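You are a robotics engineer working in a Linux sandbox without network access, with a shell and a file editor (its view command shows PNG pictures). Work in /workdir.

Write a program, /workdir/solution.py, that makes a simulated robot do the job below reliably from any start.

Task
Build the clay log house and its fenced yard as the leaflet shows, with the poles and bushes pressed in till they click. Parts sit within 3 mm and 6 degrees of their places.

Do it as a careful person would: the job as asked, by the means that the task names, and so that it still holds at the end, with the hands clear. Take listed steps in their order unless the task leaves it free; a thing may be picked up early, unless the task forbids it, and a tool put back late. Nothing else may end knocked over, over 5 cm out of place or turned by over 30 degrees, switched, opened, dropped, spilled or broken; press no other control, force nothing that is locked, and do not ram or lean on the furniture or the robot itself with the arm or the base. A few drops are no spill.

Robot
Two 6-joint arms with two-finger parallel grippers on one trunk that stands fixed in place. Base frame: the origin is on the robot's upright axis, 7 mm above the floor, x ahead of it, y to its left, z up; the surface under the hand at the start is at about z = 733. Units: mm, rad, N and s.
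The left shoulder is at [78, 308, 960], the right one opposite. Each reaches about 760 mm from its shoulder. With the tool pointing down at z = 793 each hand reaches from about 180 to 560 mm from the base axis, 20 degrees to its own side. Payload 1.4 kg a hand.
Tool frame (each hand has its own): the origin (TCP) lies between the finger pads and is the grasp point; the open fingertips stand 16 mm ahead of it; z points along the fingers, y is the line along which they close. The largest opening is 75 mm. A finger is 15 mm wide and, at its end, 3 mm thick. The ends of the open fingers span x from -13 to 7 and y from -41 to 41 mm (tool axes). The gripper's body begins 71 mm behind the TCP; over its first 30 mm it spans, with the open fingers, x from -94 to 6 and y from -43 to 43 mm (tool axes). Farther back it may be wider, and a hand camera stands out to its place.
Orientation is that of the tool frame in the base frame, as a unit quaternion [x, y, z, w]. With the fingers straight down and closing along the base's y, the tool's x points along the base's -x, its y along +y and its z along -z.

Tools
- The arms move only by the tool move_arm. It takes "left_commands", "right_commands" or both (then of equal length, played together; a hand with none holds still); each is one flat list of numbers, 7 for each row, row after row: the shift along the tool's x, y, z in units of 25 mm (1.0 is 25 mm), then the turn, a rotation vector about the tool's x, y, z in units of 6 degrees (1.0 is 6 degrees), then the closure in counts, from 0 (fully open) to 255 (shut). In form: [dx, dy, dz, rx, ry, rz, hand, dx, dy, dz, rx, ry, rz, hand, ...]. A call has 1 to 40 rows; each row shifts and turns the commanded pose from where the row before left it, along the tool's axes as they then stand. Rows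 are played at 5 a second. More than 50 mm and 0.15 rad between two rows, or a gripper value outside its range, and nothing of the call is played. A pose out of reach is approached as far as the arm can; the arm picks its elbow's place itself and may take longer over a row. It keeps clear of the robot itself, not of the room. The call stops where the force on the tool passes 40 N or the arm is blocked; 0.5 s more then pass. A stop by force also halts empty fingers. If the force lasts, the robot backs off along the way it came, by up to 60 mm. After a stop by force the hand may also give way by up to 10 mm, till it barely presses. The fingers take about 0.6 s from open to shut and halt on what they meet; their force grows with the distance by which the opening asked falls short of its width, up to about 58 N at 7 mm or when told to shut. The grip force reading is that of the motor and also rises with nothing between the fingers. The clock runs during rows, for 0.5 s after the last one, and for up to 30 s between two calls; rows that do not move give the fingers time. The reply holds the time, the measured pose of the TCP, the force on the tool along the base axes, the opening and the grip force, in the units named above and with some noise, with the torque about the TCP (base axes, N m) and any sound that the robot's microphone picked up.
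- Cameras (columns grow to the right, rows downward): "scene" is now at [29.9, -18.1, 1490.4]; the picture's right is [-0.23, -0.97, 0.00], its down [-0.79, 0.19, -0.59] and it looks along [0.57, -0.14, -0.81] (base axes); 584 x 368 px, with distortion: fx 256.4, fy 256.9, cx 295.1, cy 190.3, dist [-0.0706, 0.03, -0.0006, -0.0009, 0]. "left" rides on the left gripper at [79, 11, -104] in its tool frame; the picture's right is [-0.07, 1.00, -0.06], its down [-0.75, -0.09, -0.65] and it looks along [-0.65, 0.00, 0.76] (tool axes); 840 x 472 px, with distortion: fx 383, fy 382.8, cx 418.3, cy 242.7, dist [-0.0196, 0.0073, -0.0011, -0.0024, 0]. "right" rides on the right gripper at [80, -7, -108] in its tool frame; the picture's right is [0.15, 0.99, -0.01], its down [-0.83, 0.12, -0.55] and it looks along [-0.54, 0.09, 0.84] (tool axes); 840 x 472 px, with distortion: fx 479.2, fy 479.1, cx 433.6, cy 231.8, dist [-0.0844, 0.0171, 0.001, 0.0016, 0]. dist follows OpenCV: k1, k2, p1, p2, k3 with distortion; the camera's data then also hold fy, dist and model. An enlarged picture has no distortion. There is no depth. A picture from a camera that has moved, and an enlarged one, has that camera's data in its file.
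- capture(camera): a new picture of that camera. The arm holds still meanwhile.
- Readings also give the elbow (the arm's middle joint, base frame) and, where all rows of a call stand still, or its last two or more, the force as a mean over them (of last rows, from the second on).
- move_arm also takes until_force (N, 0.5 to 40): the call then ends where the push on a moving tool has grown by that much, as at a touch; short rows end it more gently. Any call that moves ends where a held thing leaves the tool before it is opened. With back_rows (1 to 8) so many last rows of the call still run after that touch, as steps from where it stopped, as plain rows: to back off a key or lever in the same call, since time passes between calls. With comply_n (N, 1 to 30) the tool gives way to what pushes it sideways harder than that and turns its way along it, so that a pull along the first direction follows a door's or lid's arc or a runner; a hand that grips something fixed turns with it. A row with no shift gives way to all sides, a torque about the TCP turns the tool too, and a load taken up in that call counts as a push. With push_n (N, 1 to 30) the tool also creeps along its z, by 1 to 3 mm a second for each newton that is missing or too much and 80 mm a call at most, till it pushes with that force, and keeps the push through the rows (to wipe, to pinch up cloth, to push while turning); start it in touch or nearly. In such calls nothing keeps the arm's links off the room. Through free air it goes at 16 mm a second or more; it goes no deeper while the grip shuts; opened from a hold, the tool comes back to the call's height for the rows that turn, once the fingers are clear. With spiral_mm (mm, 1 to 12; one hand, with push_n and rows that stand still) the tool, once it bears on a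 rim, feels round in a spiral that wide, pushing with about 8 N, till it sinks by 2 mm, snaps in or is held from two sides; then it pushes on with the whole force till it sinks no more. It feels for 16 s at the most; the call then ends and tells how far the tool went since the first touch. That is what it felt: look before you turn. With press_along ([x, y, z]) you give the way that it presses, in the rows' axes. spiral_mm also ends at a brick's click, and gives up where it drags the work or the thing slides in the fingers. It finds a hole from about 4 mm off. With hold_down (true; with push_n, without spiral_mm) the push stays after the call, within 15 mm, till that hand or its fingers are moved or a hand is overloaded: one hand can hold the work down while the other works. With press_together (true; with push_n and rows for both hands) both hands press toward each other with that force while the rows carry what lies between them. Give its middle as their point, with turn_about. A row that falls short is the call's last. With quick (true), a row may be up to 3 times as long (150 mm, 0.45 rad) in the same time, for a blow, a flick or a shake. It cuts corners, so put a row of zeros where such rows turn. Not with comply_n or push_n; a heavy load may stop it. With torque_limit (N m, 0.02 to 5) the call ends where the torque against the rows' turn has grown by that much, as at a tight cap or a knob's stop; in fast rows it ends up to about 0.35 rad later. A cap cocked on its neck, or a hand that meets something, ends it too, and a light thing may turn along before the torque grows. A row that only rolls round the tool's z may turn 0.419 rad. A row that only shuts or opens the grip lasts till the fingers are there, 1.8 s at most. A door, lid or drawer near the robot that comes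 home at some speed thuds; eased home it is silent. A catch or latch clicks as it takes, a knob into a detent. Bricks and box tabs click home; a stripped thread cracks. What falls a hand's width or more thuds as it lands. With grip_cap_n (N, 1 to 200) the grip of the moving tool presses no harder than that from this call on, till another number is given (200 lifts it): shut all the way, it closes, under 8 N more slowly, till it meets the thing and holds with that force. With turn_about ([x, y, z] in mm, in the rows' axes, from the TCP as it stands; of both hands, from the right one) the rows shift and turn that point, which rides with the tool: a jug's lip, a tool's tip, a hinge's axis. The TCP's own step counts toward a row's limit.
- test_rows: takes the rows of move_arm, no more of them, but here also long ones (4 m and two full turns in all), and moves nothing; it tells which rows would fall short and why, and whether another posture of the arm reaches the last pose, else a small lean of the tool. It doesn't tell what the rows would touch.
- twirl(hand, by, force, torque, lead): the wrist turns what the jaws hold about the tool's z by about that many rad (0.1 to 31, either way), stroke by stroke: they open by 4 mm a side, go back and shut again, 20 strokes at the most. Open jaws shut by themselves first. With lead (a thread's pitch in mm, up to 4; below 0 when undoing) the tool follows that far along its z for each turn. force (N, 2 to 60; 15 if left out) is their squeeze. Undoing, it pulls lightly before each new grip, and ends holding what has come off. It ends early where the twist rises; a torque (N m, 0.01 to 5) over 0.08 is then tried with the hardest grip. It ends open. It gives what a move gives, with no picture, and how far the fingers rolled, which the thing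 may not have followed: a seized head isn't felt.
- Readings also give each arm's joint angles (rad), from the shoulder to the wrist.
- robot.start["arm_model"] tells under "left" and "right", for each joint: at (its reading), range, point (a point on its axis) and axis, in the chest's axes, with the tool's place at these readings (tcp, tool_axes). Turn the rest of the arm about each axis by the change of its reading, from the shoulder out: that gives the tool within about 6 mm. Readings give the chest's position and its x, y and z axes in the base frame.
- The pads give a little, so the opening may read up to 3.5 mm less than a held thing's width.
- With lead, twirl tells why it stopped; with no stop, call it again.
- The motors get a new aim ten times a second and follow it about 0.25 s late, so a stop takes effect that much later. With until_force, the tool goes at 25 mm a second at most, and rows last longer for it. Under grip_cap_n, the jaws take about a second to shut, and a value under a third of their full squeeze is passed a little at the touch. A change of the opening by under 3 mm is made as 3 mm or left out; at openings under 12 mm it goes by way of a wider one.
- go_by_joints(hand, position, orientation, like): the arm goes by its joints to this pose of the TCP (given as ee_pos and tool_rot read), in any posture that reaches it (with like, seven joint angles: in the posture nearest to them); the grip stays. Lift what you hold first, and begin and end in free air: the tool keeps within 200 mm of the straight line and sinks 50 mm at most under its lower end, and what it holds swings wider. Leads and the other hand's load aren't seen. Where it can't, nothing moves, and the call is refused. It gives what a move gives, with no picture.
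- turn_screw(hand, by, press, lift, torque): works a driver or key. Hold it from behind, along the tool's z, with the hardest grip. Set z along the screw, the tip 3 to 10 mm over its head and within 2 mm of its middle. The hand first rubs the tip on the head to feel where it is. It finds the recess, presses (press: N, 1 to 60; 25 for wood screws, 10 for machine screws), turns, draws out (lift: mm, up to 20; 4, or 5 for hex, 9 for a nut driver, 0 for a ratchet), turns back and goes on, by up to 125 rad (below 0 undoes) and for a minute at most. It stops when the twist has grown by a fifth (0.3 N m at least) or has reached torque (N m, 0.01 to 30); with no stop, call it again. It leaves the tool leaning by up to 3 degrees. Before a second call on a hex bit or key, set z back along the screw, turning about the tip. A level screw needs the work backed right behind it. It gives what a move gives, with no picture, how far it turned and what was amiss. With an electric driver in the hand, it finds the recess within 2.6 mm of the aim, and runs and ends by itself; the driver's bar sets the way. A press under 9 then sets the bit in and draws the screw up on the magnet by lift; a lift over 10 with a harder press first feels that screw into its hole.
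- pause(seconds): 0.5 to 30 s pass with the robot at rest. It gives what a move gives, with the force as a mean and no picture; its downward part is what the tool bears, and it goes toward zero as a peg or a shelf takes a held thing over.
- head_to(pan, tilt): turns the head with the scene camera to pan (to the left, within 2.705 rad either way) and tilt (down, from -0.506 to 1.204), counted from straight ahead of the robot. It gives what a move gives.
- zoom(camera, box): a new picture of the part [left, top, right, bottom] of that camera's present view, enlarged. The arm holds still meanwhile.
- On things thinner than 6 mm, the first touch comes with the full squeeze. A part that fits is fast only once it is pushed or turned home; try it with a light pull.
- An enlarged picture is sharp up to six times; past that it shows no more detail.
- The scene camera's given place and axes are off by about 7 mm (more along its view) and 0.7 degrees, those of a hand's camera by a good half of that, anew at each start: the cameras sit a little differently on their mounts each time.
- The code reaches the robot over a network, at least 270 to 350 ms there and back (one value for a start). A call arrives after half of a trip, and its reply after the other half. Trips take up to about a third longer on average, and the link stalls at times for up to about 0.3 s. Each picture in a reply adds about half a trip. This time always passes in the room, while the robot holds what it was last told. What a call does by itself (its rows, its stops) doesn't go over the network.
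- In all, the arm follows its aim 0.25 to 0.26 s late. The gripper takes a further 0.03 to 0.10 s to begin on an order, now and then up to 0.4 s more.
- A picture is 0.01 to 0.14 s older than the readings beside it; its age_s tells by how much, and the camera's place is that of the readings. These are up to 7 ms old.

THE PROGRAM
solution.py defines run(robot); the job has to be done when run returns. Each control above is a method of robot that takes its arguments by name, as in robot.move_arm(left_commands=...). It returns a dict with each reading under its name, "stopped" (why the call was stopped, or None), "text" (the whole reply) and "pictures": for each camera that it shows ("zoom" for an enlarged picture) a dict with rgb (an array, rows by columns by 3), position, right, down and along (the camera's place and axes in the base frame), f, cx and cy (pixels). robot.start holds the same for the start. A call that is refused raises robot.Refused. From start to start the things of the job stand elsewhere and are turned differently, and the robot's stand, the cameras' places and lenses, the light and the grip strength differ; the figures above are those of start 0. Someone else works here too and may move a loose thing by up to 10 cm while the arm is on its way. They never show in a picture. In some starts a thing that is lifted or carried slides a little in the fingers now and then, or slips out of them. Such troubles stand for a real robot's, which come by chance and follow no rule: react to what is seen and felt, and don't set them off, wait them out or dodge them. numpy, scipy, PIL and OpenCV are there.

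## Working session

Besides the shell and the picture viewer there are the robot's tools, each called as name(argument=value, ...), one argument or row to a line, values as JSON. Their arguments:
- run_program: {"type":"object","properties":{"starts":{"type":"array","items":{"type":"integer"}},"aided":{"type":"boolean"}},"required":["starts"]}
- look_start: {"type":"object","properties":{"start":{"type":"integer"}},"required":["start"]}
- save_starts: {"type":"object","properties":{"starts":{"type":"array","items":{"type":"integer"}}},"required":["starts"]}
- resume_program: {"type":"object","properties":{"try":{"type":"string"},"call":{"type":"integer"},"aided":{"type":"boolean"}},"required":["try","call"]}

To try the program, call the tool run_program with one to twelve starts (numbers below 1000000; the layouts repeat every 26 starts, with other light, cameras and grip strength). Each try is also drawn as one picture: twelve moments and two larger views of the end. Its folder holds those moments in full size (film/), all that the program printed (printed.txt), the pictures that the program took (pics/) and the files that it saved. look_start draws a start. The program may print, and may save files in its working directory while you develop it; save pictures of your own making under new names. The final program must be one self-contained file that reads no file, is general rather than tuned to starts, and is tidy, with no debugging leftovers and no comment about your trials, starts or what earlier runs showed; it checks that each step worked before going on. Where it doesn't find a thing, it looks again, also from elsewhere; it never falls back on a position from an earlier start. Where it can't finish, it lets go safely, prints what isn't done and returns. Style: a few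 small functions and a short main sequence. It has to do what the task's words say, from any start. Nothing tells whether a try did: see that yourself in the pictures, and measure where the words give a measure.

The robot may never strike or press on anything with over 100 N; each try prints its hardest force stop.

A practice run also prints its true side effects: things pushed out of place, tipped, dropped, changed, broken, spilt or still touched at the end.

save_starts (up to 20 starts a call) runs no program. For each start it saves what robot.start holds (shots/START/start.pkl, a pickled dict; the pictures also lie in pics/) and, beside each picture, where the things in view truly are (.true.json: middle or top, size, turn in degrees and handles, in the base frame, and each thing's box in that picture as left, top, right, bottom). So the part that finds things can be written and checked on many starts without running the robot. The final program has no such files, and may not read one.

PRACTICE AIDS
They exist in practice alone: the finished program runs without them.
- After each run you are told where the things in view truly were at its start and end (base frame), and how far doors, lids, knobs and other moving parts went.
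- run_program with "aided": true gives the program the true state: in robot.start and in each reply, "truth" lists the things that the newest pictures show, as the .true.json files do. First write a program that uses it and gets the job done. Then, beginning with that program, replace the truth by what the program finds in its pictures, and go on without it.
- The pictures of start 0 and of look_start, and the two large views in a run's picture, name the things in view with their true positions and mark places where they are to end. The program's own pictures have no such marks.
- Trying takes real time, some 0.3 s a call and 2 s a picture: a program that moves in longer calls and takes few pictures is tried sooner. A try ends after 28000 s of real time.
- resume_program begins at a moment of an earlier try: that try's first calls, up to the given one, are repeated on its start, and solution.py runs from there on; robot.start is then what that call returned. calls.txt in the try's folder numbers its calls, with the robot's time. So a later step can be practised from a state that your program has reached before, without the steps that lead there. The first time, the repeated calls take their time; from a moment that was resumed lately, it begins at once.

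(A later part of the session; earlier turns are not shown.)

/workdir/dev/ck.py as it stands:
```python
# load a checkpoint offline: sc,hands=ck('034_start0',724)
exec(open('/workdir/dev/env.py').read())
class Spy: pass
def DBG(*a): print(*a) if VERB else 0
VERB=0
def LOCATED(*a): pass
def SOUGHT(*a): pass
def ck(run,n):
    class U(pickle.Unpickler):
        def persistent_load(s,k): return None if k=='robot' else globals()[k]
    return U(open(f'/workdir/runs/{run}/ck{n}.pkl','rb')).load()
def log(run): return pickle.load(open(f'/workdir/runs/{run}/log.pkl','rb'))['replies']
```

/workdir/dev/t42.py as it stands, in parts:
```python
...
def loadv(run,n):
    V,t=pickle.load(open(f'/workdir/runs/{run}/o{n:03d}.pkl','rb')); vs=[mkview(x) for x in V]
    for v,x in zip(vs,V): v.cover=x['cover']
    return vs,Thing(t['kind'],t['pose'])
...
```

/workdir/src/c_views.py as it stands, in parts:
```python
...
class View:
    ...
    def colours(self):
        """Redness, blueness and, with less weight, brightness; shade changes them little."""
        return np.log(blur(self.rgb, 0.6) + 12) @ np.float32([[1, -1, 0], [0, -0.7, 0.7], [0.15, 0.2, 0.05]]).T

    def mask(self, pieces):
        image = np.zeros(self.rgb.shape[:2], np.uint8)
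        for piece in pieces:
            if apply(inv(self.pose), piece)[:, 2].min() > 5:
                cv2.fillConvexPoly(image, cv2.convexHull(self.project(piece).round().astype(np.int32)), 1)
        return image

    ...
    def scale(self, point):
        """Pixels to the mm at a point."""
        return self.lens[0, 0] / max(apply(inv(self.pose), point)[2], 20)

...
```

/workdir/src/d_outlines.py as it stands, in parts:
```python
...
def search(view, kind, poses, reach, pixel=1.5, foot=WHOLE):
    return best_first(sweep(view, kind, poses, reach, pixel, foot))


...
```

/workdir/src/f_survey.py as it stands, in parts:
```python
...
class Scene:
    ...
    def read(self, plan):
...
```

View /workdir/v/a.png

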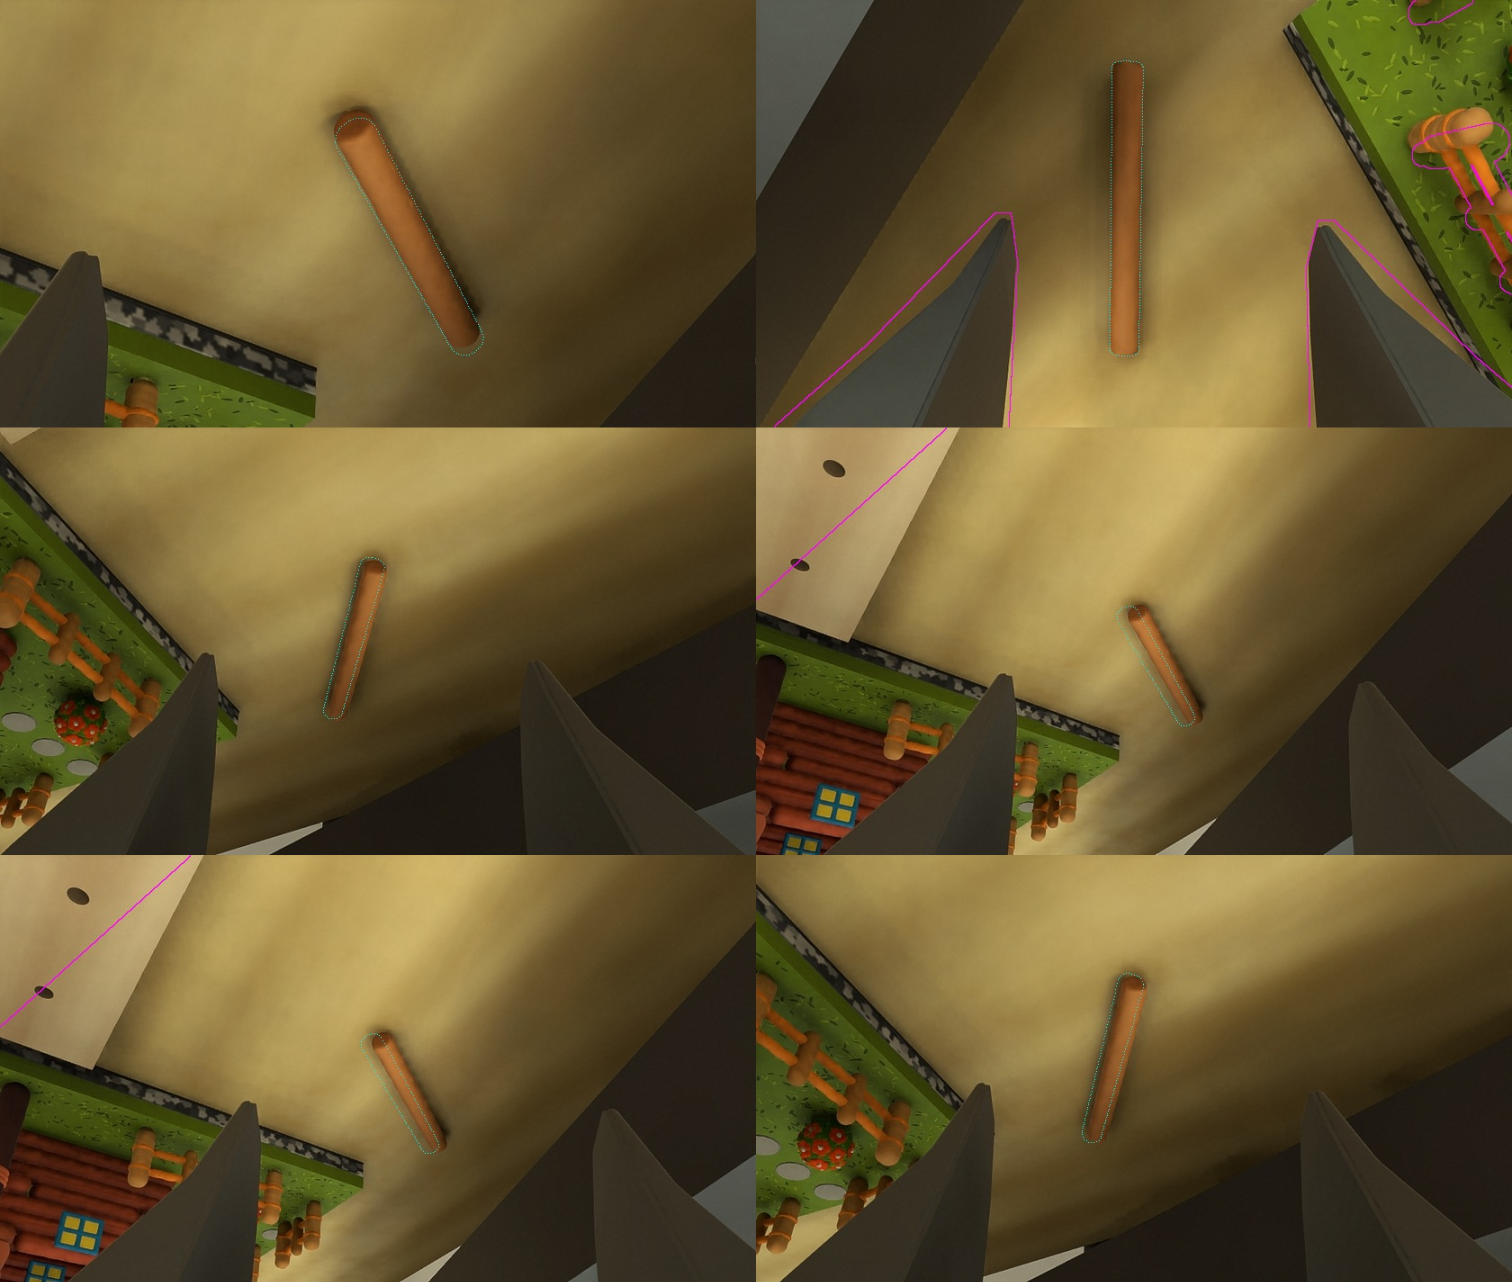

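```bash
cd /workdir && cat src/g_plans.py; cat dev/t45.py dev/t46.py
```

```text
# ---------------------------------------------------------------- keeping clear

FACETS = unit(np.array([(x, y, z) for x, y, z in product((-3, 0, 3), (-3, 0, 3), (-4, 0, 4))
                        if 0 < np.count_nonzero((x, y, z)) < 3], float))


@lru_cache(None)
def extents(kind):
    return (np.vstack(pieces_of(kind, np.eye(4))) @ FACETS.T).max(0)


@lru_cache(None)
def hand_balls(opening):
    """Middles and radii of balls that fill the fingers, the gripper's body and the camera."""
    balls = [(-44, 0, -140, 45), (*CAMERA, 30), (35, 0, -125, 25), *product((-62, -26), (-32, 32), [-100], [36])]
    for z, side in product((14.5, 11, 7, 2, -4, -11, -19, -28, -38, -50), (-1, 1)):
        radius, back = np.interp(z, (-60, 16), (12.5, 1.5)), np.interp(z, (-60, -32, 16), (-94, -50, -6))
        balls += [(x, side * (opening / 2 + radius), z, radius) for x in np.linspace(back + radius, 7 - radius, 5)]
    return np.array(balls)


def arm_balls(arm, angles, *openings):
    balls, links = np.vstack([hand_balls(round(opening)) for opening in openings]), arm.links(angles)
    limbs = np.linspace(links[:-1], links[1:], 5)[1:].reshape(-1, 3)
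    return np.vstack([np.c_[apply(arm.forward(angles), balls[:, :3]), balls[:, 3]], np.insert(limbs, 3, 45, 1)])


def hand_pieces(tool, width):
    """The fingers and the gripper's body, for hiding in pictures."""
    finger = np.vstack([block((back, 7), (0, thick), (z,)) for back, thick, z in ((-7, 3, 16), (-50, 17, -32))])
    root = np.vstack([finger[4:], block((-94, 7), (0, 28), (-60, -75))])
    jaws = [(piece + (0, width / 2 + 0.5, 0)) * (1, side, 1) for piece in (finger, root) for side in (-1, 1)]
    return [apply(tool, piece) for piece in (*jaws, block((-94, 6), (-45, 45), (-71, -110)))]


def screens(thing, others, eye):
    """What of the other things may stand between a thing and an eye."""
    corners, eye, found = np.vstack(pieces_of(thing.kind, np.eye(4))), apply(inv(thing.pose), eye), []
    for piece, axis in product(all_pieces(others), np.vstack([np.eye(3), -np.eye(3)])):
        piece, level = apply(inv(thing.pose), piece), (corners @ axis).max()
        if eye @ axis > level and (piece @ axis).max() > level:
            found.append(apply(thing.pose, piece + np.outer((level - piece @ axis).clip(0), axis)))
    return found


def gap_between(balls, others):
    return (norm(balls[:, None, :3] - others[:, :3], axis=2) - balls[:, 3:] - others[:, 3]).min(1)


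class Obstacles:
    """Things, each wrapped in a few planes; they may be taken to give by some mm."""

    def __init__(self, things, left_out=None, give=0):
        self.planes = np.array([np.c_[FACETS, give - extents(thing.kind)] @ inv(thing.pose)
                                for thing in things if thing is not left_out])

    def gaps(self, points):
        return (self.planes @ np.insert(points, 3, 1, 1).T).max(1).min(0)

    def clearance(self, balls):
        """The least gap to any ball; the large ones have to keep farther off."""
        return (self.gaps(balls[:, :3]) - 1.25 * balls[:, 3]).min()

    def bear(self, part):
        """Whether a part touches something without being sunk in it."""
        return bool(self.gaps(np.vstack(part.pieces)).min() < 7 and (self.gaps(part.points + (0, 0, 4)) < -1).mean() < 0.3)


# ---------------------------------------------------------------- choosing grips

GRIPS = {  # thickness, height of the fingertips, and their places along the part
    'lower side wall': (11, 18, (0, -15, 15)), 'window wall': (11, 10, (0, -15, 15)), 'gable': (11, 38, (0, -14, 14)),
    'plain end wall': (11, 19, (0, -20, 20)), 'doorway wall': (11, 19, (-21, 21)), 'door': (6, 11, (0,)),
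    'short fence': (6.4, 9, (0,)), 'long fence': (6.4, 6, (-11, 11)), 'pole': (12, 36, (0,)), 'dowel': (4, 22, (0,)),
    'beam': (10, 1.5, (0, -10, 10)), 'roof half': (12, 49.5, (0, -10, 10)), 'bush': (22, 12, (0,))}
ALONG, UPWARD = turn('z', 90), turn('x', 90)
PINCHES = {  # more places for the fingers, to lift a part that has fallen over and to pass it on; they close along y
    'lower side wall': [(spot @ UPWARD, 36) for spot in pair(17, 0, 18)],
    'window wall': [(spot @ UPWARD, 27) for spot in pair(17, 0, 13.5)],
    **dict.fromkeys(('plain end wall', 'doorway wall'), [(spot @ UPWARD, 36) for spot in pair(24, 0, 18)]),
    'gable': [(shift(z=31) @ UPWARD, 62), *((spot, 11) for spot in pair(28, 0, 18))],
    'door': [(shift(z=-3) @ ALONG, 20), (shift(z=19) @ ALONG, 20), (shift(z=9) @ UPWARD, 34)],
    'short fence': [(shift(z=12) @ ALONG, 47), *((spot @ UPWARD, 39) for spot in pair(19, 0, 11.5))],
    'long fence': [(spot @ UPWARD, width) for x, z, width in ((36, 11.5, 39), (12, 15.5, 24)) for spot in pair(x, 0, z)],
    'pole': [(shift(z=z), 12) for z in (9, 26)],
    'beam': [(spot, 10) for spot in pair(28, 0, 5)],
    'roof half': [(spot, width) for side in (-1, 1) for middle in [shift(0, side * 36, 21) @ turn('x', -side * 37)]
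                  for spot, width in ((middle @ ALONG, 50), (middle @ UPWARD, 5))],
    'bush': [(BALL_MIDDLE @ turn('z', yaw), 22) for yaw in range(0, 180, 30)]}
ROUND, CLICKING, LYING = ('pole', 'bush', 'dowel'), ('pole', 'bush'), ('beam', 'roof half', 'bush')
PITCHES = (-30, -20, -10, 0, 10, 20, 30, 38, 46, 53)
DOOR_PITCHES = (10, 13, 16)  # at which the fingers fit between the dowels


class Grip:
    """The tool's pose in a part's frame, the width that it holds, and how much less sure it is than the best."""

    def __init__(self, pose, width, cost, spare=16):
        self.pose, self.width, self.opening, self.cost = pose, width, min(width + spare, 75), cost

    @cached_property
    def narrow(self):
        """The same with the fingers opened less, for tight places."""
        return Grip(self.pose, self.width, self.cost + 5, 6)

    @cached_property
    def headroom(self):
        """How far the fingertips stay above the part's foot."""
        return apply(self.pose, block((-6, 7), (-self.width / 2 - 3, self.width / 2 + 3), [16]))[:, 2].min()


def fingers_at(spot, yaw, pitch, beyond=0):
    """The tool's pose when it comes from above at this yaw and pitch, with the fingertips so far beyond a spot."""
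    return spot @ turn('z', yaw) @ turn('y', -pitch) @ DOWN @ shift(z=beyond - 16)


def backed(tool, distance):
    """The pose from which the fingers come to this one: from above if they slide in that way, or else from behind."""
    return shift(z=distance) @ tool if abs(tool[2, 1]) < 0.2 and tool[2, 2] < -0.5 else tool @ shift(z=-distance)


Hold = namedtuple('Hold', 'cost arm grip part pose')  # an arm with a grip on a part that is in this pose


@lru_cache(None)
def grips_for(kind):
    width, height, offsets = GRIPS[kind]
    if kind == 'bush':
        return [Grip(fingers_at(inv(ball_lying()) @ shift(z=height), yaw, pitch, 3.8) @ shift(x=-1.8), width, 0)
                for yaw in range(0, 360, 15) for pitch in PITCHES]
    grips = [Grip(fingers_at(turn('z', yaw) @ shift(offset, 0, height + abs(pitch) / 12), 0, pitch), width, rank)
             for yaw in range(0, 360, 30 if kind in ROUND else 180)
             for pitch in (DOOR_PITCHES if kind == 'door' else PITCHES) for rank, offset in enumerate(offsets)]
    if kind == 'roof half':
        grips += [Grip(fingers_at(shift(0, y, 42 - 0.75 * abs(y)), yaw, pitch), 50, 8 + abs(y) / 10)
                  for y, yaw, pitch in product((-30, 0, 30), (-90, 90), PITCHES)]
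    return grips


@lru_cache(None)
def any_grips(kind):
    """The grips and the pinches, wide and narrow."""
    pinches = [Grip(fingers_at(spot, yaw, pitch, 4.5 - 2.5 * abs(np.sin(np.radians(2 * pitch)))), width, 1)
               for (spot, width), yaw, pitch in product(PINCHES[kind], (0, 180), range(-180, 180, 15))]
    body = np.insert(marks(kind), 3, 2.5, 1)
    grips = grips_for(kind) + [grip for grip in pinches if gap_between(body, finger_balls(grip)).min() > 0]
    return grips + [grip.narrow for grip in grips]


@lru_cache(None)
def finger_balls(grip):
    """The room that a hand takes up on its way to a grip."""
    balls = hand_balls(round(grip.opening))
    return np.vstack([np.c_[apply(grip.pose @ shift(z=-back), balls[:, :3]), balls[:, 3]] for back in (0, 40)])


def turns_of(kind, pose):
    """The poses that come to the same as this one."""
    return [pose @ turn('z', yaw) for yaw in range(0, 360, 30 if kind in ROUND else 360 if kind == 'roof half' else 180)]


def from_above(tool, leaning=22):
    return tool[2, 2] < -0.5 and abs(tool[2, 1]) < np.sin(np.radians(leaning))


def awkwardness(arm, kind, pose, grip, obstacles, leaning=22):
    """How hard it is to come down to a grip on a part in this pose; infinite where it cannot be done."""
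    tool = pose @ grip.pose
    poses, (pitch, lean) = [tool, backed(tool, 50)], np.degrees(np.arcsin(-tool[2, :2].clip(-1, 1)))
    slack = arm.slack(tool) if from_above(tool, leaning) else -1
    cramped = 0
    if kind in CLICKING and pose[2, 2] > 0.99:  # the command for a firm push lies nearer to the trunk
        slack, cramped = min(slack, apply(tool, CAMERA)[0] - 255), max(0, 5 - grip.headroom)
    if slack < 0 or cramped > 2 or arm.slack(poses[1]) < 0:
        return np.inf
    there, before = (arm.inverse(pose) for pose in poses)
    balls = np.vstack([arm_balls(arm, there, grip.width, grip.opening), arm_balls(arm, before, grip.opening)])
    clearance = obstacles.clearance(balls + (0, 0, 4, 0))
    if clearance < 1:
        return np.inf
    return max(0, 25 - slack) / 5 + max(0, 5 - clearance) + cramped + ((pitch - 8) / 25) ** 2 + abs(lean) / 5


def cheapest_first(options):
    return sorted((option for option in options if option[0] < np.inf), key=lambda option: option[0])


def all_holds(arms, part, grips=grips_for):
    """Every arm with every grip; after repeated setbacks their costs are varied, so that others get their turn."""
    setbacks = max(0, arms[0].scene.setbacks - 1)
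    lots = np.random.default_rng(setbacks)
    return [Hold(grip.cost + setbacks * lots.random(), arm, grip, part, part.pose) for arm in arms for grip in grips(part.kind)]


def carried(holds, poses, obstacles, leaning=22):
    """Those of the holds that also work with the part in one of these poses, the easiest first."""
    found = []
    for hold in holds:
        costs = [awkwardness(hold.arm, hold.part.kind, pose, hold.grip, obstacles, leaning) for pose in poses]
        found.append(hold._replace(cost=hold.cost + min(costs), pose=poses[np.argmin(costs)]))
    return cheapest_first(found)


def takings(arms, things, part, grips=grips_for, give=0):
    """The holds by which a part can be lifted from where it is."""
    obstacles = Obstacles(things, part, give)
    if obstacles.gaps(np.vstack([part.points + (0, 0, height) for height in (16, 30, 45)])).min() < -3:
        return []
    return carried(all_holds(arms, part, grips), [part.pose], obstacles, 22 if part.kind in ROUND else 50)


def moves(arms, things, parts, targets):
    """The ways to take one of the parts to one of the targets, the easiest first."""
    return cheapest_first(chain(*(carried(takings(arms, things, part), targets, Obstacles(things, part))
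                                  for part in parts)))


MEETINGS = np.array([shift(x, y, 970) @ turn('z', yaw) @ turn('x', roll)
                     for roll, x, y, yaw in product((0, -35, 35), (430, 340), (0, -130, 130), range(0, 360, 15))])


@lru_cache(None)
def meeting_slacks(arm, grip):
    return np.array([min(arm.slack(tool), arm.slack(backed(tool, 50)), 40) if tool[2, 2] < 0.3 and tool[0, 2] > -0.5 else 0
                     for tool in MEETINGS @ grip.pose])


def meeting(holds, obstacles):
    """A pose of the part in which two hands can have these holds on it at once, or None."""
    def apart(balls):
        return gap_between(*(some * (1, 1, 1, 1.2) for some in balls)).min() > 3

    if apart(finger_balls(hold.grip) for hold in holds):
        slacks = np.minimum(*(meeting_slacks(hold.arm, hold.grip) for hold in holds))
        for _, pose in best_first(zip(slacks[slacks > 15], MEETINGS[slacks > 15]))[:9:4]:
            balls = [np.vstack([arm_balls(arm, arm.inverse(backed(pose @ grip.pose, back)), opening)
                                for back, opening in ((0, grip.opening), (25, grip.opening), (50, 75))])
                     for _, arm, grip, *_ in holds]
            if apart(balls) and obstacles.clearance(np.vstack(balls)) > 10:
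                return pose
    return None


def passings(holds, onward, obstacles):
    """Ways to pass a part from one of the holds to an onward one, the easiest first; that one has the meeting's pose."""
    for hold, other in sorted(product(holds, onward), key=lambda two: two[0].cost + two[1].cost):
        giving = hold._replace(grip=hold.grip.narrow)
        if hold.arm is not other.arm and (pose := meeting((giving, other), obstacles)) is not None:
            yield hold, other._replace(pose=pose)


def way_across(arms, holds, seats, obstacles):
    """The first passing from hand to hand on a way from one of the holds to a seat, or None. A bush is too small."""
    if not holds or holds[0].part.kind == 'bush':
        return None
    onward = carried(all_holds(arms, holds[0].part), seats, obstacles)
    for passing in passings(holds, onward, obstacles):
        return passing
    between = [hold for hold in all_holds(arms, holds[0].part, any_grips) if hold.grip.cost < 5 and onward]
    return next((two for two in passings(holds[:12], between, obstacles) if any(passings(two[1:], onward, obstacles))), None)


# ---------------------------------------------------------------- choosing places

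def footprint(things, ways=((0, 0),), margin=0):
    """The ground that things cover at these shifts and between them."""
    corners = np.vstack(all_pieces(things))[:, :2].astype(np.float32)
    offsets = np.array(ways)[:, None] + margin * FACETS[:, :2]
    return cv2.convexHull((cv2.convexHull(corners) + offsets.reshape(-1, 2)).reshape(-1, 2).astype(np.float32))


def overlap(ground, other):
    return cv2.intersectConvexConvex(ground, other)[0] > 150


def resting_places(scene, part, lanes, attitude=None):
    """Poses, each with a cost, in which a part lies free on the table or the yard rack, outside these lanes."""
    def corners(ground):
        return scene.plan.project(np.insert(ground[:, 0], 2, scene.height, 1)).round().astype(np.int32)

    free, found = (scene.table > scene.paper).astype(np.uint8), []
    others = [other for other in [scene.lawn, scene.racks[0], *scene.parts] if other is not part]
    for ground in [*lanes, *(footprint([other]) for other in others)]:
        cv2.fillConvexPoly(free, corners(ground), 0)
    cv2.polylines(free, [corners(footprint(scene.racks[1:]))], True, 0, 3)
    room = cv2.distanceTransform(free, cv2.DIST_L2, 3)
    spots = np.array(list(product(range(240, 600, 15), range(-600, 601, 15), [scene.height])))
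    if attitude is None:
        attitude = ball_lying() if part.kind == 'bush' else np.eye(4)
    for yaw in range(0, 360, 30):
        rest = turn('z', yaw) @ attitude
        rooms = sample(room, scene.plan.project(spots[:, None] + apply(rest, marks(part.kind)) * (1, 1, 0))).min(1)
        costs = (45 - rooms).clip(0) / 8 + norm(spots - part.pose[:3, 3], axis=1) / 150
        found += [(cost, shift(*spot[:2], scene.support(spot)) @ rest) for cost, spot in zip(costs[rooms > 12], spots[rooms > 12])]
    return cheapest_first(found)


def way_to_rest(holds, places, obstacles, onward=None):
    """The easiest way to lay a part down at one of the places, or None; from there one of the onward holds has to work."""
    best, holds = [], [hold for hold in holds if places and from_above(places[0][1] @ hold.grip.pose)]
    for cost, pose in places:
        if best and cost + holds[0].cost > best[0].cost - 3:
            break
        near = [[hold for hold in group if 170 < norm((pose[:3, 3] - hold.arm.shoulder)[:2]) < 520][:40]
                for group in (holds, onward or [])]
        there = carried(near[0], [pose], obstacles)[:1] if near[1] or not onward else []
        further = carried(near[1], [pose], obstacles) if there and onward else []
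        if there and (further or not onward):
            cost += further[0].cost - onward[0].cost if onward else 0
            best = cheapest_first([*best, there[0]._replace(cost=there[0].cost + cost)])
    return best[0] if best else None


def overreach(arm, kind, pose, ways):
    """By how many mm a part is too far off for an arm, roughly, at each of these shifts."""
    sight = pose[:2, 3] + ways - arm.shoulder[:2]
    lengthwise = 0.7 if kind in ROUND else (unit(sight) @ pose[:2, 0]) ** 2
    return norm(sight, axis=1) - 480 - 75 * lengthwise


def nearer(arms, thing):
    return min(arms, key=lambda arm: norm(thing.pose[:3, 3] - arm.shoulder))


def handy(scene, arm, kind, poses, others, limit):
    """Whether an arm holds a part with ease in one of these poses."""
    obstacles = Obstacles(scene.fixtures + others)
    return any(grip.cost + awkwardness(arm, kind, pose, grip, obstacles) < limit * 15 / scene.margin
               for grip in grips_for(kind) for pose in poses)


def lawn_ways(scene, arms):
    """Shifts of the lawn, the best first, each with its cost: the arms should reach the places of their parts."""
    ways = np.vstack([(0, 0), list(product(range(310, 450, 10), range(-140, 180, 10))) - scene.lawn.pose[:2, 3]])
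    excess, house, fine = [np.full(len(ways), -scene.margin)], scene.house, True
    for kind, place in list(chain(*STEPS))[len(scene.built):]:
        pose = scene.lawn.pose @ place
        source = next((part for part in scene.parts if part.kind == kind == 'bush'), scene.racks[kind not in WALLS])
        excess += [overreach(nearer(arms, source), kind, pose, ways), 255 - pose[0, 3] - ways[:, 0]]
        fine = fine and handy(scene, nearer(arms, source), kind, turns_of(kind, pose), house, 1.5)
        house.append(Thing(kind, pose))
    return rated_ways(ways, np.max(excess, 0) + scene.margin, fine)


def rack_ways(scene, arms, rack):
    """Shifts of a rack, the best first, each with its cost: its parts should come within reach."""
    ways, arm, parts = np.array(list(product(range(-200, 41, 10), range(-120, 121, 10)))), nearer(arms, rack), scene.riders(rack)
    points = apply(rack.pose @ shift(z=-RACK_TOP), marks('wall rack')) + np.insert(ways, 2, 0, 1)[:, None]
    overhang = (sample(1 - scene.table, scene.plan.project(points), 1) + (points[..., 0] < 215)).sum(1)
    swept = np.array([scene.paper_in(footprint([rack], [(0, 0), way])) for way in ways])
    ways = ways[(overhang <= overhang[~ways.any(1)]) & (swept < swept.min() + 800)]
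    excess = [overreach(arm, part.kind, part.pose, ways) + scene.margin - 30 for part in parts]
    fine = all(handy(scene, arm, part.kind, [part.pose], [rack], 4) for part in parts)
    return rated_ways(ways, 2 * np.max([np.zeros(len(ways)), *excess], 0), fine)


def rated_ways(ways, excess, fine):
    """A board that is fine where it lies may stay at no cost; very short ways are left out."""
    lengths = norm(ways, axis=1)
    costs = np.where(lengths > 0, excess + lengths / 20 + 8, excess * (not fine))
    return sorted((cost, tuple(way)) for cost, way in zip(costs, ways) if not 0 < norm(way) < 20)


def arrangement(scene, arms):
    """The shifts that bring the lawn and the racks within reach, in an order in which they do not meet."""
    def swept(board, *ways):
        return cv2.convexHull(np.vstack([grounds[board] + np.float32(way) for way in ways]))

    lawn, best, least = scene.lawn, [], np.inf
    grounds = {board: footprint([board]) for board in (lawn, *scene.racks)}
    options = {rack: rack_ways(scene, arms, rack) for rack in scene.racks}
    for total, way in lawn_ways(scene, arms):
        if total >= least:
            break
        moves = [(lawn, way)]
        for rack in scene.racks:
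            for (cost, own), first in product(options[rack], (False, True)):
                beyond = own + 15 * unit(np.array(own))
                if not (any(way) and overlap(swept(lawn, 15 * unit(np.array(way)), way), swept(rack, own if first else (0, 0)))
                        or any(own) and overlap(swept(rack, beyond - own, beyond), swept(lawn, (0, 0) if first else way))):
                    moves.insert(0 if first else len(moves), (rack, own))
                    total += cost
                    break
        if len(moves) == 3 and total < least:
            best, least = moves, total
    return [(board, np.array(way)) for board, way in best if any(way)]
# re-run the finder of seek on saved views
__name__='x'
exec(open('/workdir/dev/t42.py').read())
ims=[]
for a in sys.argv[1:]:
    run,n=a.split(':'); n=int(n); vs,t=loadv(run,n); k=pickle.load(open(f'/workdir/runs/{run}/k{n:03d}.pkl','rb')); th=[Thing(x['kind'],x['pose']) for x in k['things']]
    solid=[x for x in th if x.kind in KIT+['dowel']]; ob=Obstacles(th); fallen=Thing(t.kind,k['fallen']); t0=time.time()
    for v in vs: v.hide(all_pieces(solid))
    opts=[(0,fallen)]
    for pose in either_way(t.kind,[fallen.pose]+tumbled(vs,fallen)):
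        g=Thing(t.kind,pose)
        for v in vs: v.hide(screens(g,solid,v.pose[:3,3]))
        s,f=located(vs,g,(5,5,5,8,8,8),0); opts.append((s*(1 if ob.bear(f) else -1),f))
    s,f=best_first(opts)[0]; print(a,t.kind,' '.join(f'{s:.2f}' for s,_ in opts[1:]),f.middle,f.pose[:3,2],f'{time.time()-t0:.0f}s')
    for v in vs:
        c=f.middle; h=30 if t.kind=='bush' else 70; p=v.project(c); q=130/(h*v.scale(c)); M=np.array([[q,0,130-q*p[0]],[0,q,130-q*p[1]],[0,0,1]])
        im=bgr(cv2.warpAffine(v.rgb,M[:2],(260,260),flags=cv2.INTER_CUBIC)); im=(255*(im/255)**.7).astype(np.uint8); w=View(im,M@v.lens,v.pose)
        for z in w.project(outline(w,f.kind,f.pose,h/30)[0]).round().astype(int): cv2.circle(im,z.tolist(),0,(255,255,0))
        im=np.ascontiguousarray(im[::-1,::-1]); cv2.putText(im,f'{n} {s:.2f}',(5,20),0,.6,(255,255,255),2); ims.append(im)
cv2.imwrite('/workdir/v/a.png',mont(ims,6,1))
# re-run located and draw
__name__='x'
exec(open('/workdir/dev/t42.py').read())
ims=[]
if os.environ.get('U'): bush_in=lambda v,g,s:(0,g)
for a in sys.argv[1:]:
    run,n=a.split(':'); n=int(n); vs,t=loadv(run,n); g,spread,floor=pickle.load(open(f'/workdir/runs/{run}/g{n:03d}.pkl','rb'))
    s,f=located(vs,Thing(t.kind,g),spread,floor); print(a,t.kind,round(s,2),f.middle,f.pose[:3,2],t.pose[:3,2])
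    for v in vs:
        c=f.middle; h=30 if t.kind=='bush' else 70; p=v.project(c); q=130/(h*v.scale(c)); M=np.array([[q,0,130-q*p[0]],[0,q,130-q*p[1]],[0,0,1]])
        im=bgr(cv2.warpAffine(v.rgb,M[:2],(260,260),flags=cv2.INTER_CUBIC)); im=(255*(im/255)**.7).astype(np.uint8); w=View(im,M@v.lens,v.pose)
        for z in w.project(outline(w,f.kind.replace('bush','upturned bush'),f.pose,h/30)[0]).round().astype(int): cv2.circle(im,z.tolist(),0,(255,255,0))
        im=np.ascontiguousarray(im[::-1,::-1]); cv2.putText(im,f'{n} {s:.2f}',(5,20),0,.6,(255,255,255),2); ims.append(im)
cv2.imwrite('/workdir/v/a.png',mont(ims,6,1))
```

```bash
cd /workdir && cat dev/t42.py; cat > dev/t54.py <<'E'
__name__='x'
exec(open('/workdir/dev/t42.py').read())
import glob,re
# tones of the beam in all saved views: real or phantom
for run in sorted(os.listdir('/workdir/runs')):
    if run[:3]<'030': continue
    f=f'/workdir/runs/{run}/dbg.txt'
    if not os.path.exists(f): continue
    for l in open(f):
        m=re.search(r'(located|sought) #(\d+) beam ([\d.]+).*?(true\[.*?\])?( yaw|$)',l)
        if not m: continue
        try: vs,t=loadv(run,int(m[2]))
        except Exception as e: continue
        out=[]
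        for v in vs:
            ma=v.mask(t.pieces); ins=cv2.erode(ma,np.ones((5,5)))>v.cover; s=v.scale(t.middle); d=cv2.distanceTransform(1-ma,cv2.DIST_L2,3)/s
            ring=(d>3)&(d<7)&(v.cover==0)
            if ins.sum()<20: continue
            out.append(f"{np.median(v.colours[ins],0)} {np.median(v.colours[ins],0)-np.median(v.colours[ring],0)}")
        print(run,m[1],m[2],m[3],m[4],' | '.join(out))
E
python3 dev/t54.py | cut -c1-220 | tail -90
```

```text
# re-run located on saved close-ups and list what changes
exec(open('/workdir/dev/ck.py').read())
import re
def loadv(run,n):
    V,t=pickle.load(open(f'/workdir/runs/{run}/o{n:03d}.pkl','rb')); vs=[mkview(x) for x in V]
    for v,x in zip(vs,V): v.cover=x['cover']
    return vs,Thing(t['kind'],t['pose'])
if __name__=='__main__':
  kinds=os.environ.get('K','').split(',')
  for run in sys.argv[1:]:
    old={int(m[1]):float(m[2]) for m in re.finditer(r'located #(\d+) [a-z ]+ ([0-9.]+)',open(f'/workdir/runs/{run}/dbg.txt').read())}
    for n in old:
        vs,t=loadv(run,n)
        if kinds!=[''] and t.kind not in kinds: continue
        g,spread,floor=pickle.load(open(f'/workdir/runs/{run}/g{n:03d}.pkl','rb'))
        s,f=located(vs,Thing(t.kind,g),spread,floor); d=untwist(inv(t.pose)@f.pose)
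        if abs(s-old[n])>.06 or abs(d).max()>1 or s<.36 and t.kind!='bush': print(run,n,t.kind,old[n],round(s,2),d.round(1),flush=True)
035_start6 located 69 0.63 None [ 0.47 -0.46  2.03] [ 0.31 -0.05 -0.07] | [ 0.48 -0.44  1.98] [ 0.32 -0.06 -0.08]
035_start6 located 70 0.7 None [ 0.48 -0.43  1.91] [-0.32 -0.25  0.27] | [ 0.51 -0.45  1.81] [ 0.31 -0.12 -0.27]
035_start6 located 71 0.66 None [ 0.48 -0.45  1.98] [-0.29 -0.26  0.27] | [ 0.5  -0.44  1.85] [ 0.26 -0.13 -0.18]
035_start7 located 69 0.69 None [ 0.41 -0.63  1.91] [ 0.23 -0.25 -0.1 ] | [ 0.42 -0.62  1.88] [ 0.25 -0.27 -0.11]
035_start7 located 70 0.7 None [ 0.43 -0.6   1.84] [-0.29 -0.36  0.22] | [ 0.42 -0.62  1.74] [ 0.28 -0.28 -0.32]
035_start7 located 71 0.66 None [ 0.43 -0.62  1.9 ] [-0.23 -0.24  0.23] | [ 0.42 -0.61  1.79] [ 0.26 -0.25 -0.11]
035_start8 located 62 0.7 None [ 0.43 -0.54  1.99] [ 0.27 -0.3  -0.04] | [ 0.43 -0.52  1.95] [ 0.27 -0.3  -0.09]
035_start8 located 63 0.77 None [ 0.44 -0.55  1.73] [ 0.3  -0.32 -0.29] | [ 0.44 -0.55  1.78] [ 0.32 -0.34 -0.3 ]
035_start8 located 64 0.64 None [ 0.43 -0.52  1.8 ] [ 0.29 -0.3  -0.25] | [ 0.44 -0.54  1.81] [ 0.28 -0.24 -0.22]
037_start12 located 55 0.63 true[ 1.  -2.3  1.2] [ 0.55 -0.45  1.93] [ 0.35 -0.17 -0.09] | [ 0.55 -0.45  2.01] [ 0.35 -0.18 -0.08]
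037_start12 located 56 0.64 true[ 0.3 -0.2 -0.7] [ 0.55 -0.45  1.93] [-0.1   0.07  0.19] | [ 0.53 -0.42  1.83] [ 0.34 -0.04 -0.22]
037_start12 located 57 0.66 true[ 0.6 -0.4 -0.5] [ 0.54 -0.46  2.01] [-0.07  0.05  0.21] | [ 0.5  -0.42  1.97] [ 0.3  -0.08  0.21]
037_start14 located 1 0.68 true[-0.3 -3.1  2.8] [ 0.33 -0.64  1.92] [ 0.26 -0.28 -0.06] | [ 0.33 -0.64  1.95] [ 0.25 -0.29 -0.04]
037_start14 located 54 0.62 true[ 3.4 -4.   6.4] [ 0.32 -0.65  1.97] [ 0.27 -0.31 -0.09] | [ 0.33 -0.63  1.92] [ 0.28 -0.35 -0.11]
037_start14 located 55 0.67 true[-0.1 -0.2 -0. ] [ 0.32 -0.62  1.87] [-0.19  0.03  0.37] | [ 0.52 -0.75  1.76] [ 0.27 -0.55 -0.33]
037_start14 located 56 0.63 true[-0.2 -0.2 -0.3] [ 0.32 -0.63  1.93] [-0.19 -0.05  0.3 ] | [ 0.51 -0.72  1.77] [ 0.25 -0.49 -0.24]
037_start15 located 62 0.67 true[ 0.3 -5.1  2.1] [ 0.57 -0.58  1.86] [ 0.26 -0.41 -0.15] | [ 0.55 -0.56  1.94] [ 0.27 -0.41 -0.13]
037_start15 located 63 0.73 true[-0.3 -0.7 -2.1] [ 0.54 -0.55  1.83] [ 0.21 -0.44 -0.19] | [ 0.53 -0.49  1.79] [ 0.34 -0.41 -0.08]
037_start15 located 64 0.67 true[ 0.4  0.7 -0.2] [ 0.61 -0.62  1.78] [ 0.29 -0.3  -0.15] | [ 0.6  -0.62  1.78] [ 0.29 -0.3  -0.15]
037_start15 located 65 0.63 true[-0.2  0.1 -0.1] [ 0.6  -0.62  1.74] [ 0.24 -0.39 -0.12] | [ 0.6  -0.62  1.73] [ 0.24 -0.39 -0.13]
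037_start15 located 66 0.62 true[0.1 0.2 0.2] [ 0.6  -0.61  1.78] [ 0.23 -0.41  0.04] | [ 0.6  -0.61  1.8 ] [ 0.29 -0.3   0.01]
037_start16 located 64 0.56 true[-3.3 -1.   5.9] [ 0.39 -0.49  1.86] [ 0.21 -0.25 -0.07] | [ 0.39 -0.5   1.83] [ 0.2  -0.26 -0.01]
037_start36 located 58 0.57 true[-0.6  3.5  4.3] [ 0.49 -0.33  1.92] [ 0.24  0.04 -0.01] | [ 0.49 -0.33  1.88] [0.23 0.04 0.01]
037_start36 located 59 0.67 true[ 1.2  1.6 -1.3] [ 0.42 -0.3   1.94] [ 0.28 -0.07  0.08] | [ 0.41 -0.28  1.9 ] [ 0.36 -0.11 -0.13]
037_start36 located 60 0.65 true[-0.2  0.1 -0.8] [ 0.5  -0.33  1.73] [ 0.24 -0.03 -0.31] | [ 0.5  -0.33  1.76] [ 0.25 -0.02 -0.22]
037_start36 located 61 0.5 true[-0.1  1.5  0.1] [ 0.5  -0.33  1.79] [ 0.22 -0.03 -0.13] | [ 0.5  -0.33  1.75] [ 0.2  -0.01 -0.12]
037_start37 located 57 0.64 true[ 1.5 -4.4  1.1] [ 0.6  -0.39  1.89] [ 0.31 -0.15 -0.14] | [ 0.6  -0.38  1.9 ] [ 0.32 -0.16 -0.17]
037_start37 located 58 0.7 true[ 0.  -0.1 -0.6] [ 0.6  -0.39  1.85] [-0.18 -0.24  0.15] | [ 0.63 -0.38  1.75] [ 0.35 -0.17 -0.36]
037_start37 located 59 0.6 true[-0.4 -0.  -0.6] [ 0.6  -0.4   1.89] [-0.07 -0.2   0.18] | [ 0.62 -0.37  1.78] [ 0.32 -0.15 -0.03]
038_start18 located 74 0.62 true[ 4.  -5.2  2.4] [ 0.68 -0.53  1.86] [ 0.28 -0.27 -0.17] | [ 0.68 -0.53  1.93] [ 0.28 -0.27 -0.14]
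038_start18 located 75 0.69 true[ 2.4  0.1 -1.6] [ 0.67 -0.5   1.82] [ 0.41 -0.07 -0.15] | [ 0.65 -0.42  1.76] [ 0.44 -0.39 -0.25]
038_start18 located 76 0.66 true[ 0.6  0.8 -0.3] [ 0.74 -0.55  1.77] [ 0.36 -0.28 -0.22] | [ 0.71 -0.54  1.8 ] [ 0.44 -0.11 -0.18]
038_start18 located 77 0.72 true[-0.8 -0.2  0.6] [ 0.74 -0.55  1.75] [ 0.35 -0.28 -0.24] | [ 0.74 -0.55  1.72] [ 0.35 -0.28 -0.24]
038_start18 located 78 0.65 true[-0.7 -0.2  0. ] [ 0.73 -0.54  1.81] [ 0.33 -0.27 -0.08] | [ 0.7  -0.54  1.85] [-0.1   0.02  0.27]
038_start19 located 57 0.52 true[ 1.1 -6.   2.4] [ 0.4  -0.34  1.88] [0.16 0.14 0.  ] | [ 0.39 -0.33  1.97] [ 0.18  0.06 -0.03]
038_start19 located 58 0.67 true[ 0.  -1.8  0.7] [ 0.42 -0.35  1.83] [ 0.2   0.11 -0.2 ] | [ 0.42 -0.35  1.78] [ 0.23 -0.12 -0.27]
038_start19 located 59 0.56 true[-0.3 -0.6 -0.3] [ 0.41 -0.34  1.84] [ 0.17 -0.11 -0.07] | [ 0.42 -0.35  1.85] [0.18 0.11 0.  ]
038_start26 located 63 0.68 true[-2.2 -4.1  3.5] [ 0.52 -0.77  1.97] [ 0.03 -0.54  0.05] | [ 0.53 -0.76  1.93] [ 0.05 -0.54  0.03]
038_start26 located 64 0.61 true[ 0.8 -0.8  2.9] [ 0.49 -0.7   1.89] [ 0.07 -0.49 -0.06] | [ 0.48 -0.67  1.8 ] [ 0.31 -0.56 -0.35]
038_start26 located 65 0.73 true[-0.2  0.  -0.4] [ 0.56 -0.82  1.82] [ 0.26 -0.46 -0.13] | [ 0.55 -0.81  1.93] [ 0.23 -0.46 -0.03]
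038_start26 located 66 0.71 true[-0.1  0.4  0.5] [ 0.54 -0.79  1.87] [ 0.23 -0.45 -0.1 ] | [ 0.55 -0.81  1.92] [ 0.12 -0.45  0.13]
038_start26 located 67 0.65 true[ 0.1 -0.1  0.8] [ 0.53 -0.78  1.94] [ 0.03 -0.43  0.22] | [ 0.53 -0.79  1.96] [ 0.04 -0.42  0.03]
038_start29 located 59 0.58 true[7.5 0.7 1.7] [ 0.4  -0.47  1.93] [ 0.16 -0.19 -0.11] | [ 0.38 -0.48  2.  ] [ 0.15 -0.2  -0.02]
038_start29 located 60 0.7 true[-0.2  0.2 -0.4] [ 0.39 -0.47  1.91] [-0.48 -0.36  0.31] | [ 0.41 -0.48  1.84] [ 0.2  -0.24 -0.28]
038_start29 located 61 0.65 true[-0.2  0.6  0.4] [ 0.39 -0.47  1.97] [-0.43 -0.35  0.31] | [ 0.41 -0.47  1.85] [ 0.19 -0.22 -0.22]
038_start30 located 1 0.6 true[ 1.6 -6.6 -2.9] [ 0.56 -0.43  1.89] [ 0.26 -0.31 -0.14] | [ 0.52 -0.44  2.01] [ 0.19 -0.3   0.01]
038_start30 located 67 0.63 true[-1.  -2.2  2.4] [ 0.53 -0.42  1.91] [ 0.22 -0.29 -0.09] | [ 0.52 -0.44  1.97] [ 0.19 -0.3   0.01]
038_start30 located 68 0.72 true[ 1.  -0.1  0.7] [ 0.52 -0.42  1.87] [-0.31 -0.24  0.32] | [ 0.51 -0.42  1.89] [ 0.2  -0.27 -0.08]
038_start30 located 69 0.73 true[ 0.9 -0.2  0.4] [ 0.52 -0.43  1.97] [-0.16 -0.13  0.29] | [ 0.5  -0.42  1.91] [-0.12 -0.27  0.18]
039_start27 located 55 0.67 true[ 3.6 -0.8  0.8] [ 0.44 -0.47  1.88] [ 0.21 -0.28 -0.05] | [ 0.44 -0.48  1.96] [ 0.21 -0.28 -0.03]
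039_start27 located 56 0.7 true[ 0.1 -0.2  0.4] [ 0.44 -0.48  1.85] [-0.26 -0.14  0.25] | [ 0.41 -0.49  1.78] [ 0.21 -0.32 -0.19]
039_start27 located 57 0.68 true[-0.3 -0.5 -0.1] [ 0.44 -0.48  1.9 ] [-0.24 -0.15  0.27] | [ 0.41 -0.48  1.8 ] [ 0.12 -0.3   0.05]
039_start28 located 2 0.58 true[-0.9 -3.1  1.4] [ 0.49 -0.33  1.99] [ 0.25 -0.04  0.01] | [ 0.47 -0.33  2.05] [ 0.23 -0.02  0.06]
039_start28 located 61 0.4 true[-524.4  167.2   -4.2] [ 0.23 -0.24  1.75] [ 0.03 -0.   -0.2 ] | [ 0.22 -0.22  1.78] [ 0.04  0.   -0.2 ]
039_start28 sought 62 0.53 true[ 526.5 -155.8  -38.8] [ 0.23 -0.24  1.75] [ 0.03 -0.   -0.22] | [ 0.23 -0.23  1.77] [ 0.03  0.   -0.19]
039_start28 located 63 0.57 true[ 531.5 -167.5  -29.5] [ 0.23 -0.24  1.74] [ 0.04 -0.01 -0.21] | [ 0.23 -0.22  1.81] [ 0.03  0.01 -0.13]
039_start28 sought 64 0.53 true[-520.8  180.6    2.5] [ 0.23 -0.24  1.75] [ 0.03 -0.   -0.22] | [ 0.23 -0.23  1.75] [ 0.03  0.   -0.19]
039_start28 located 65 0.6 true[-520.5  176.5    0.9] [ 0.23 -0.24  1.76] [ 0.04 -0.01 -0.21] | [ 0.22 -0.21  1.79] [ 0.03  0.01 -0.15]
039_start28 sought 66 0.53 true[ 528.  -154.7  -17.5] [ 0.23 -0.24  1.72] [ 0.03 -0.   -0.22] | [ 0.23 -0.23  1.77] [ 0.03  0.   -0.18]
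039_start28 located 67 0.56 true[ 535.5 -158.7  -15.2] [ 0.23 -0.24  1.78] [ 0.04 -0.01 -0.21] | [ 0.23 -0.23  1.78] [ 0.02  0.   -0.15]
039_start28 sought 68 0.51 true[-528.3  153.3  -38.3] [ 0.23 -0.24  1.72] [ 0.03 -0.   -0.22] | [ 0.22 -0.22  1.79] [ 0.03  0.   -0.19]
039_start28 located 69 0.54 true[-533.9  162.1  -29.9] [ 0.23 -0.24  1.74] [ 0.04 -0.01 -0.21] | [ 0.23 -0.22  1.85] [ 0.02  0.   -0.1 ]
039_start28 sought 70 0.47 true[-532.8  171.5  -32.9] [ 0.23 -0.24  1.73] [ 0.04 -0.   -0.22] | [ 0.23 -0.23  1.75] [ 0.02  0.   -0.19]
039_start28 located 71 0.58 true[-532.4  162.9  -37.9] [ 0.23 -0.24  1.76] [ 0.04 -0.01 -0.21] | [ 0.23 -0.23  1.64] [ 0.06 -0.03 -0.33]
039_start28 sought 72 0.53 true[ 527.6 -161.8  -31.1] [ 0.23 -0.24  1.74] [ 0.03 -0.   -0.22] | [ 0.23 -0.23  1.73] [ 0.03  0.   -0.19]
039_start28 located 73 0.52 true[ 528.7 -157.1  -34.5] [ 0.23 -0.24  1.75] [ 0.04 -0.01 -0.21] | [ 0.21 -0.21  1.88] [ 0.01  0.01 -0.05]
039_start31 located 59 0.64 true[ 3.6 -2.6  0.9] [ 0.63 -0.48  1.88] [ 0.38 -0.16 -0.15] | [ 0.62 -0.49  1.94] [ 0.36 -0.17 -0.11]
039_start31 located 60 0.73 true[-0.   0.4 -0.4] [ 0.62 -0.47  1.89] [-0.31 -0.28  0.18] | [ 0.61 -0.45  1.78] [ 0.4  -0.16 -0.18]
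039_start31 located 61 0.72 true[-0.3  0.  -0.6] [ 0.62 -0.49  1.94] [-0.31 -0.3   0.16] | [ 0.59 -0.45  1.88] [ 0.37 -0.17 -0.12]
039_start35 located 56 0.27 true[-2.5 -4.7 -0.3] [ 0.45 -0.47  1.84] [ 0.27 -0.1  -0.05]
039_start35 sought 57 0 true[ 0.9 -0.2 -0.1] 
039_start35 sought 58 0 true[ 0.9 -0.2 -0.1] 
039_start35 located 59 0.32 true[168.9 140.5  -6.9] [ 0.12 -0.23  2.13] [-0.05  0.04  0.1 ] | [ 0.12 -0.23  2.1 ] [-0.04  0.04  0.07]
039_start35 sought 60 0.28 true[169.5 140.3  -8.7] [ 0.12 -0.23  2.07] [-0.06  0.04  0.06] | [ 0.1  -0.22  2.13] [-0.04  0.09  0.05]
039_start35 located 61 0.48 true[168.2 129.4  -8. ] [ 0.21 -0.33  1.9 ] [ 0.07  0.03 -0.13] | [ 0.17 -0.35  1.87] [ 0.03 -0.01 -0.09]
039_start35 sought 62 0.29 true[168.4 128.4  -8.5] [ 0.22 -0.3   1.92] [ 0.08  0.07 -0.14] | [ 0.13 -0.33  2.04] [ 0.01 -0.02 -0.08]
039_start35 located 63 0.36 true[173.1 139.3  -8.9] [ 0.12 -0.24  2.03] [-0.05  0.04  0.1 ] | [ 0.12 -0.24  2.1 ] [-0.04  0.08  0.07]
039_start35 sought 64 0.32 true[-117.9 -133.9   11.3] [ 0.23 -0.31  1.9 ] [ 0.09 -0.   -0.16] | [ 0.21 -0.34  1.9 ] [ 0.07 -0.08 -0.15]
039_start35 located 65 0.33 true[-119.4 -130.7    4.7] [ 0.22 -0.3   1.93] [ 0.09  0.06 -0.14] | [ 0.16 -0.36  1.95] [ 0.03 -0.02 -0.1 ]
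039_start35 sought 66 0.35 true[-116.9 -131.2    6.6] [ 0.23 -0.3   1.93] [ 0.08  0.01 -0.14] | [ 0.22 -0.31  1.91] [ 0.09  0.   -0.17]
039_start35 located 67 0.33 true[-122.2 -140.4    5.7] [ 0.12 -0.24  2.08] [-0.05  0.04  0.11] | [ 0.12 -0.24  2.1 ] [-0.04  0.04  0.07]
039_start35 sought 68 0.21 true[ 97.7  89.2 -71.8] [ 0.2  -0.4   1.88] [ 0.05 -0.12 -0.13] | [ 0.24 -0.3   1.86] [ 0.08  0.   -0.15]
039_start35 sought 69 0.19 true[-149.3 -217.5  -31.7] [ 0.16 -0.26  2.04] [ 0.02 -0.02 -0.03] | [ 0.15 -0.25  2.04] [ 0.02 -0.02 -0.02]
039_start35 located 70 0.32 true[ 40.3 136.8  -6.4] [ 0.24 -0.3   1.91] [ 0.08 -0.   -0.12] | [ 0.18 -0.39  1.94] [ 0.04 -0.02 -0.1 ]
039_start39 located 58 0.64 true[-1.9  0.5  3. ] [ 0.53 -0.44  1.93] [ 0.24 -0.18 -0.07] | [ 0.53 -0.44  1.93] [ 0.25 -0.21 -0.04]
039_start39 located 59 0.72 true[ 0.7 -1.1 -1.1] [ 0.54 -0.42  1.83] [-0.45 -0.25  0.54] | [ 0.51 -0.43  1.76] [ 0.29 -0.22 -0.3 ]
039_start39 located 60 0.68 true[ 0.1 -0.7 -0.6] [ 0.54 -0.42  1.89] [-0.46 -0.23  0.34] | [ 0.51 -0.42  1.8 ] [ 0.24 -0.24 -0.01]
039_start43 located 59 0.71 true[-2.3 -3.9 -0.4] [ 0.56 -0.49  1.84] [ 0.33 -0.23 -0.13] | [ 0.56 -0.49  1.86] [ 0.33 -0.24 -0.11]
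039_start43 located 60 0.74 true[ 0.9 -0.2  0.3] [ 0.55 -0.47  1.82] [-0.13 -0.04  0.2 ] | [ 0.59 -0.51  1.78] [ 0.4  -0.26 -0.22]
039_start43 located 61 0.67 true[ 0.4 -0.2  0.7] [ 0.55 -0.48  1.86] [-0.12 -0.07  0.13] | [ 0.56 -0.5   1.84] [ 0.34 -0.25 -0.01]
```

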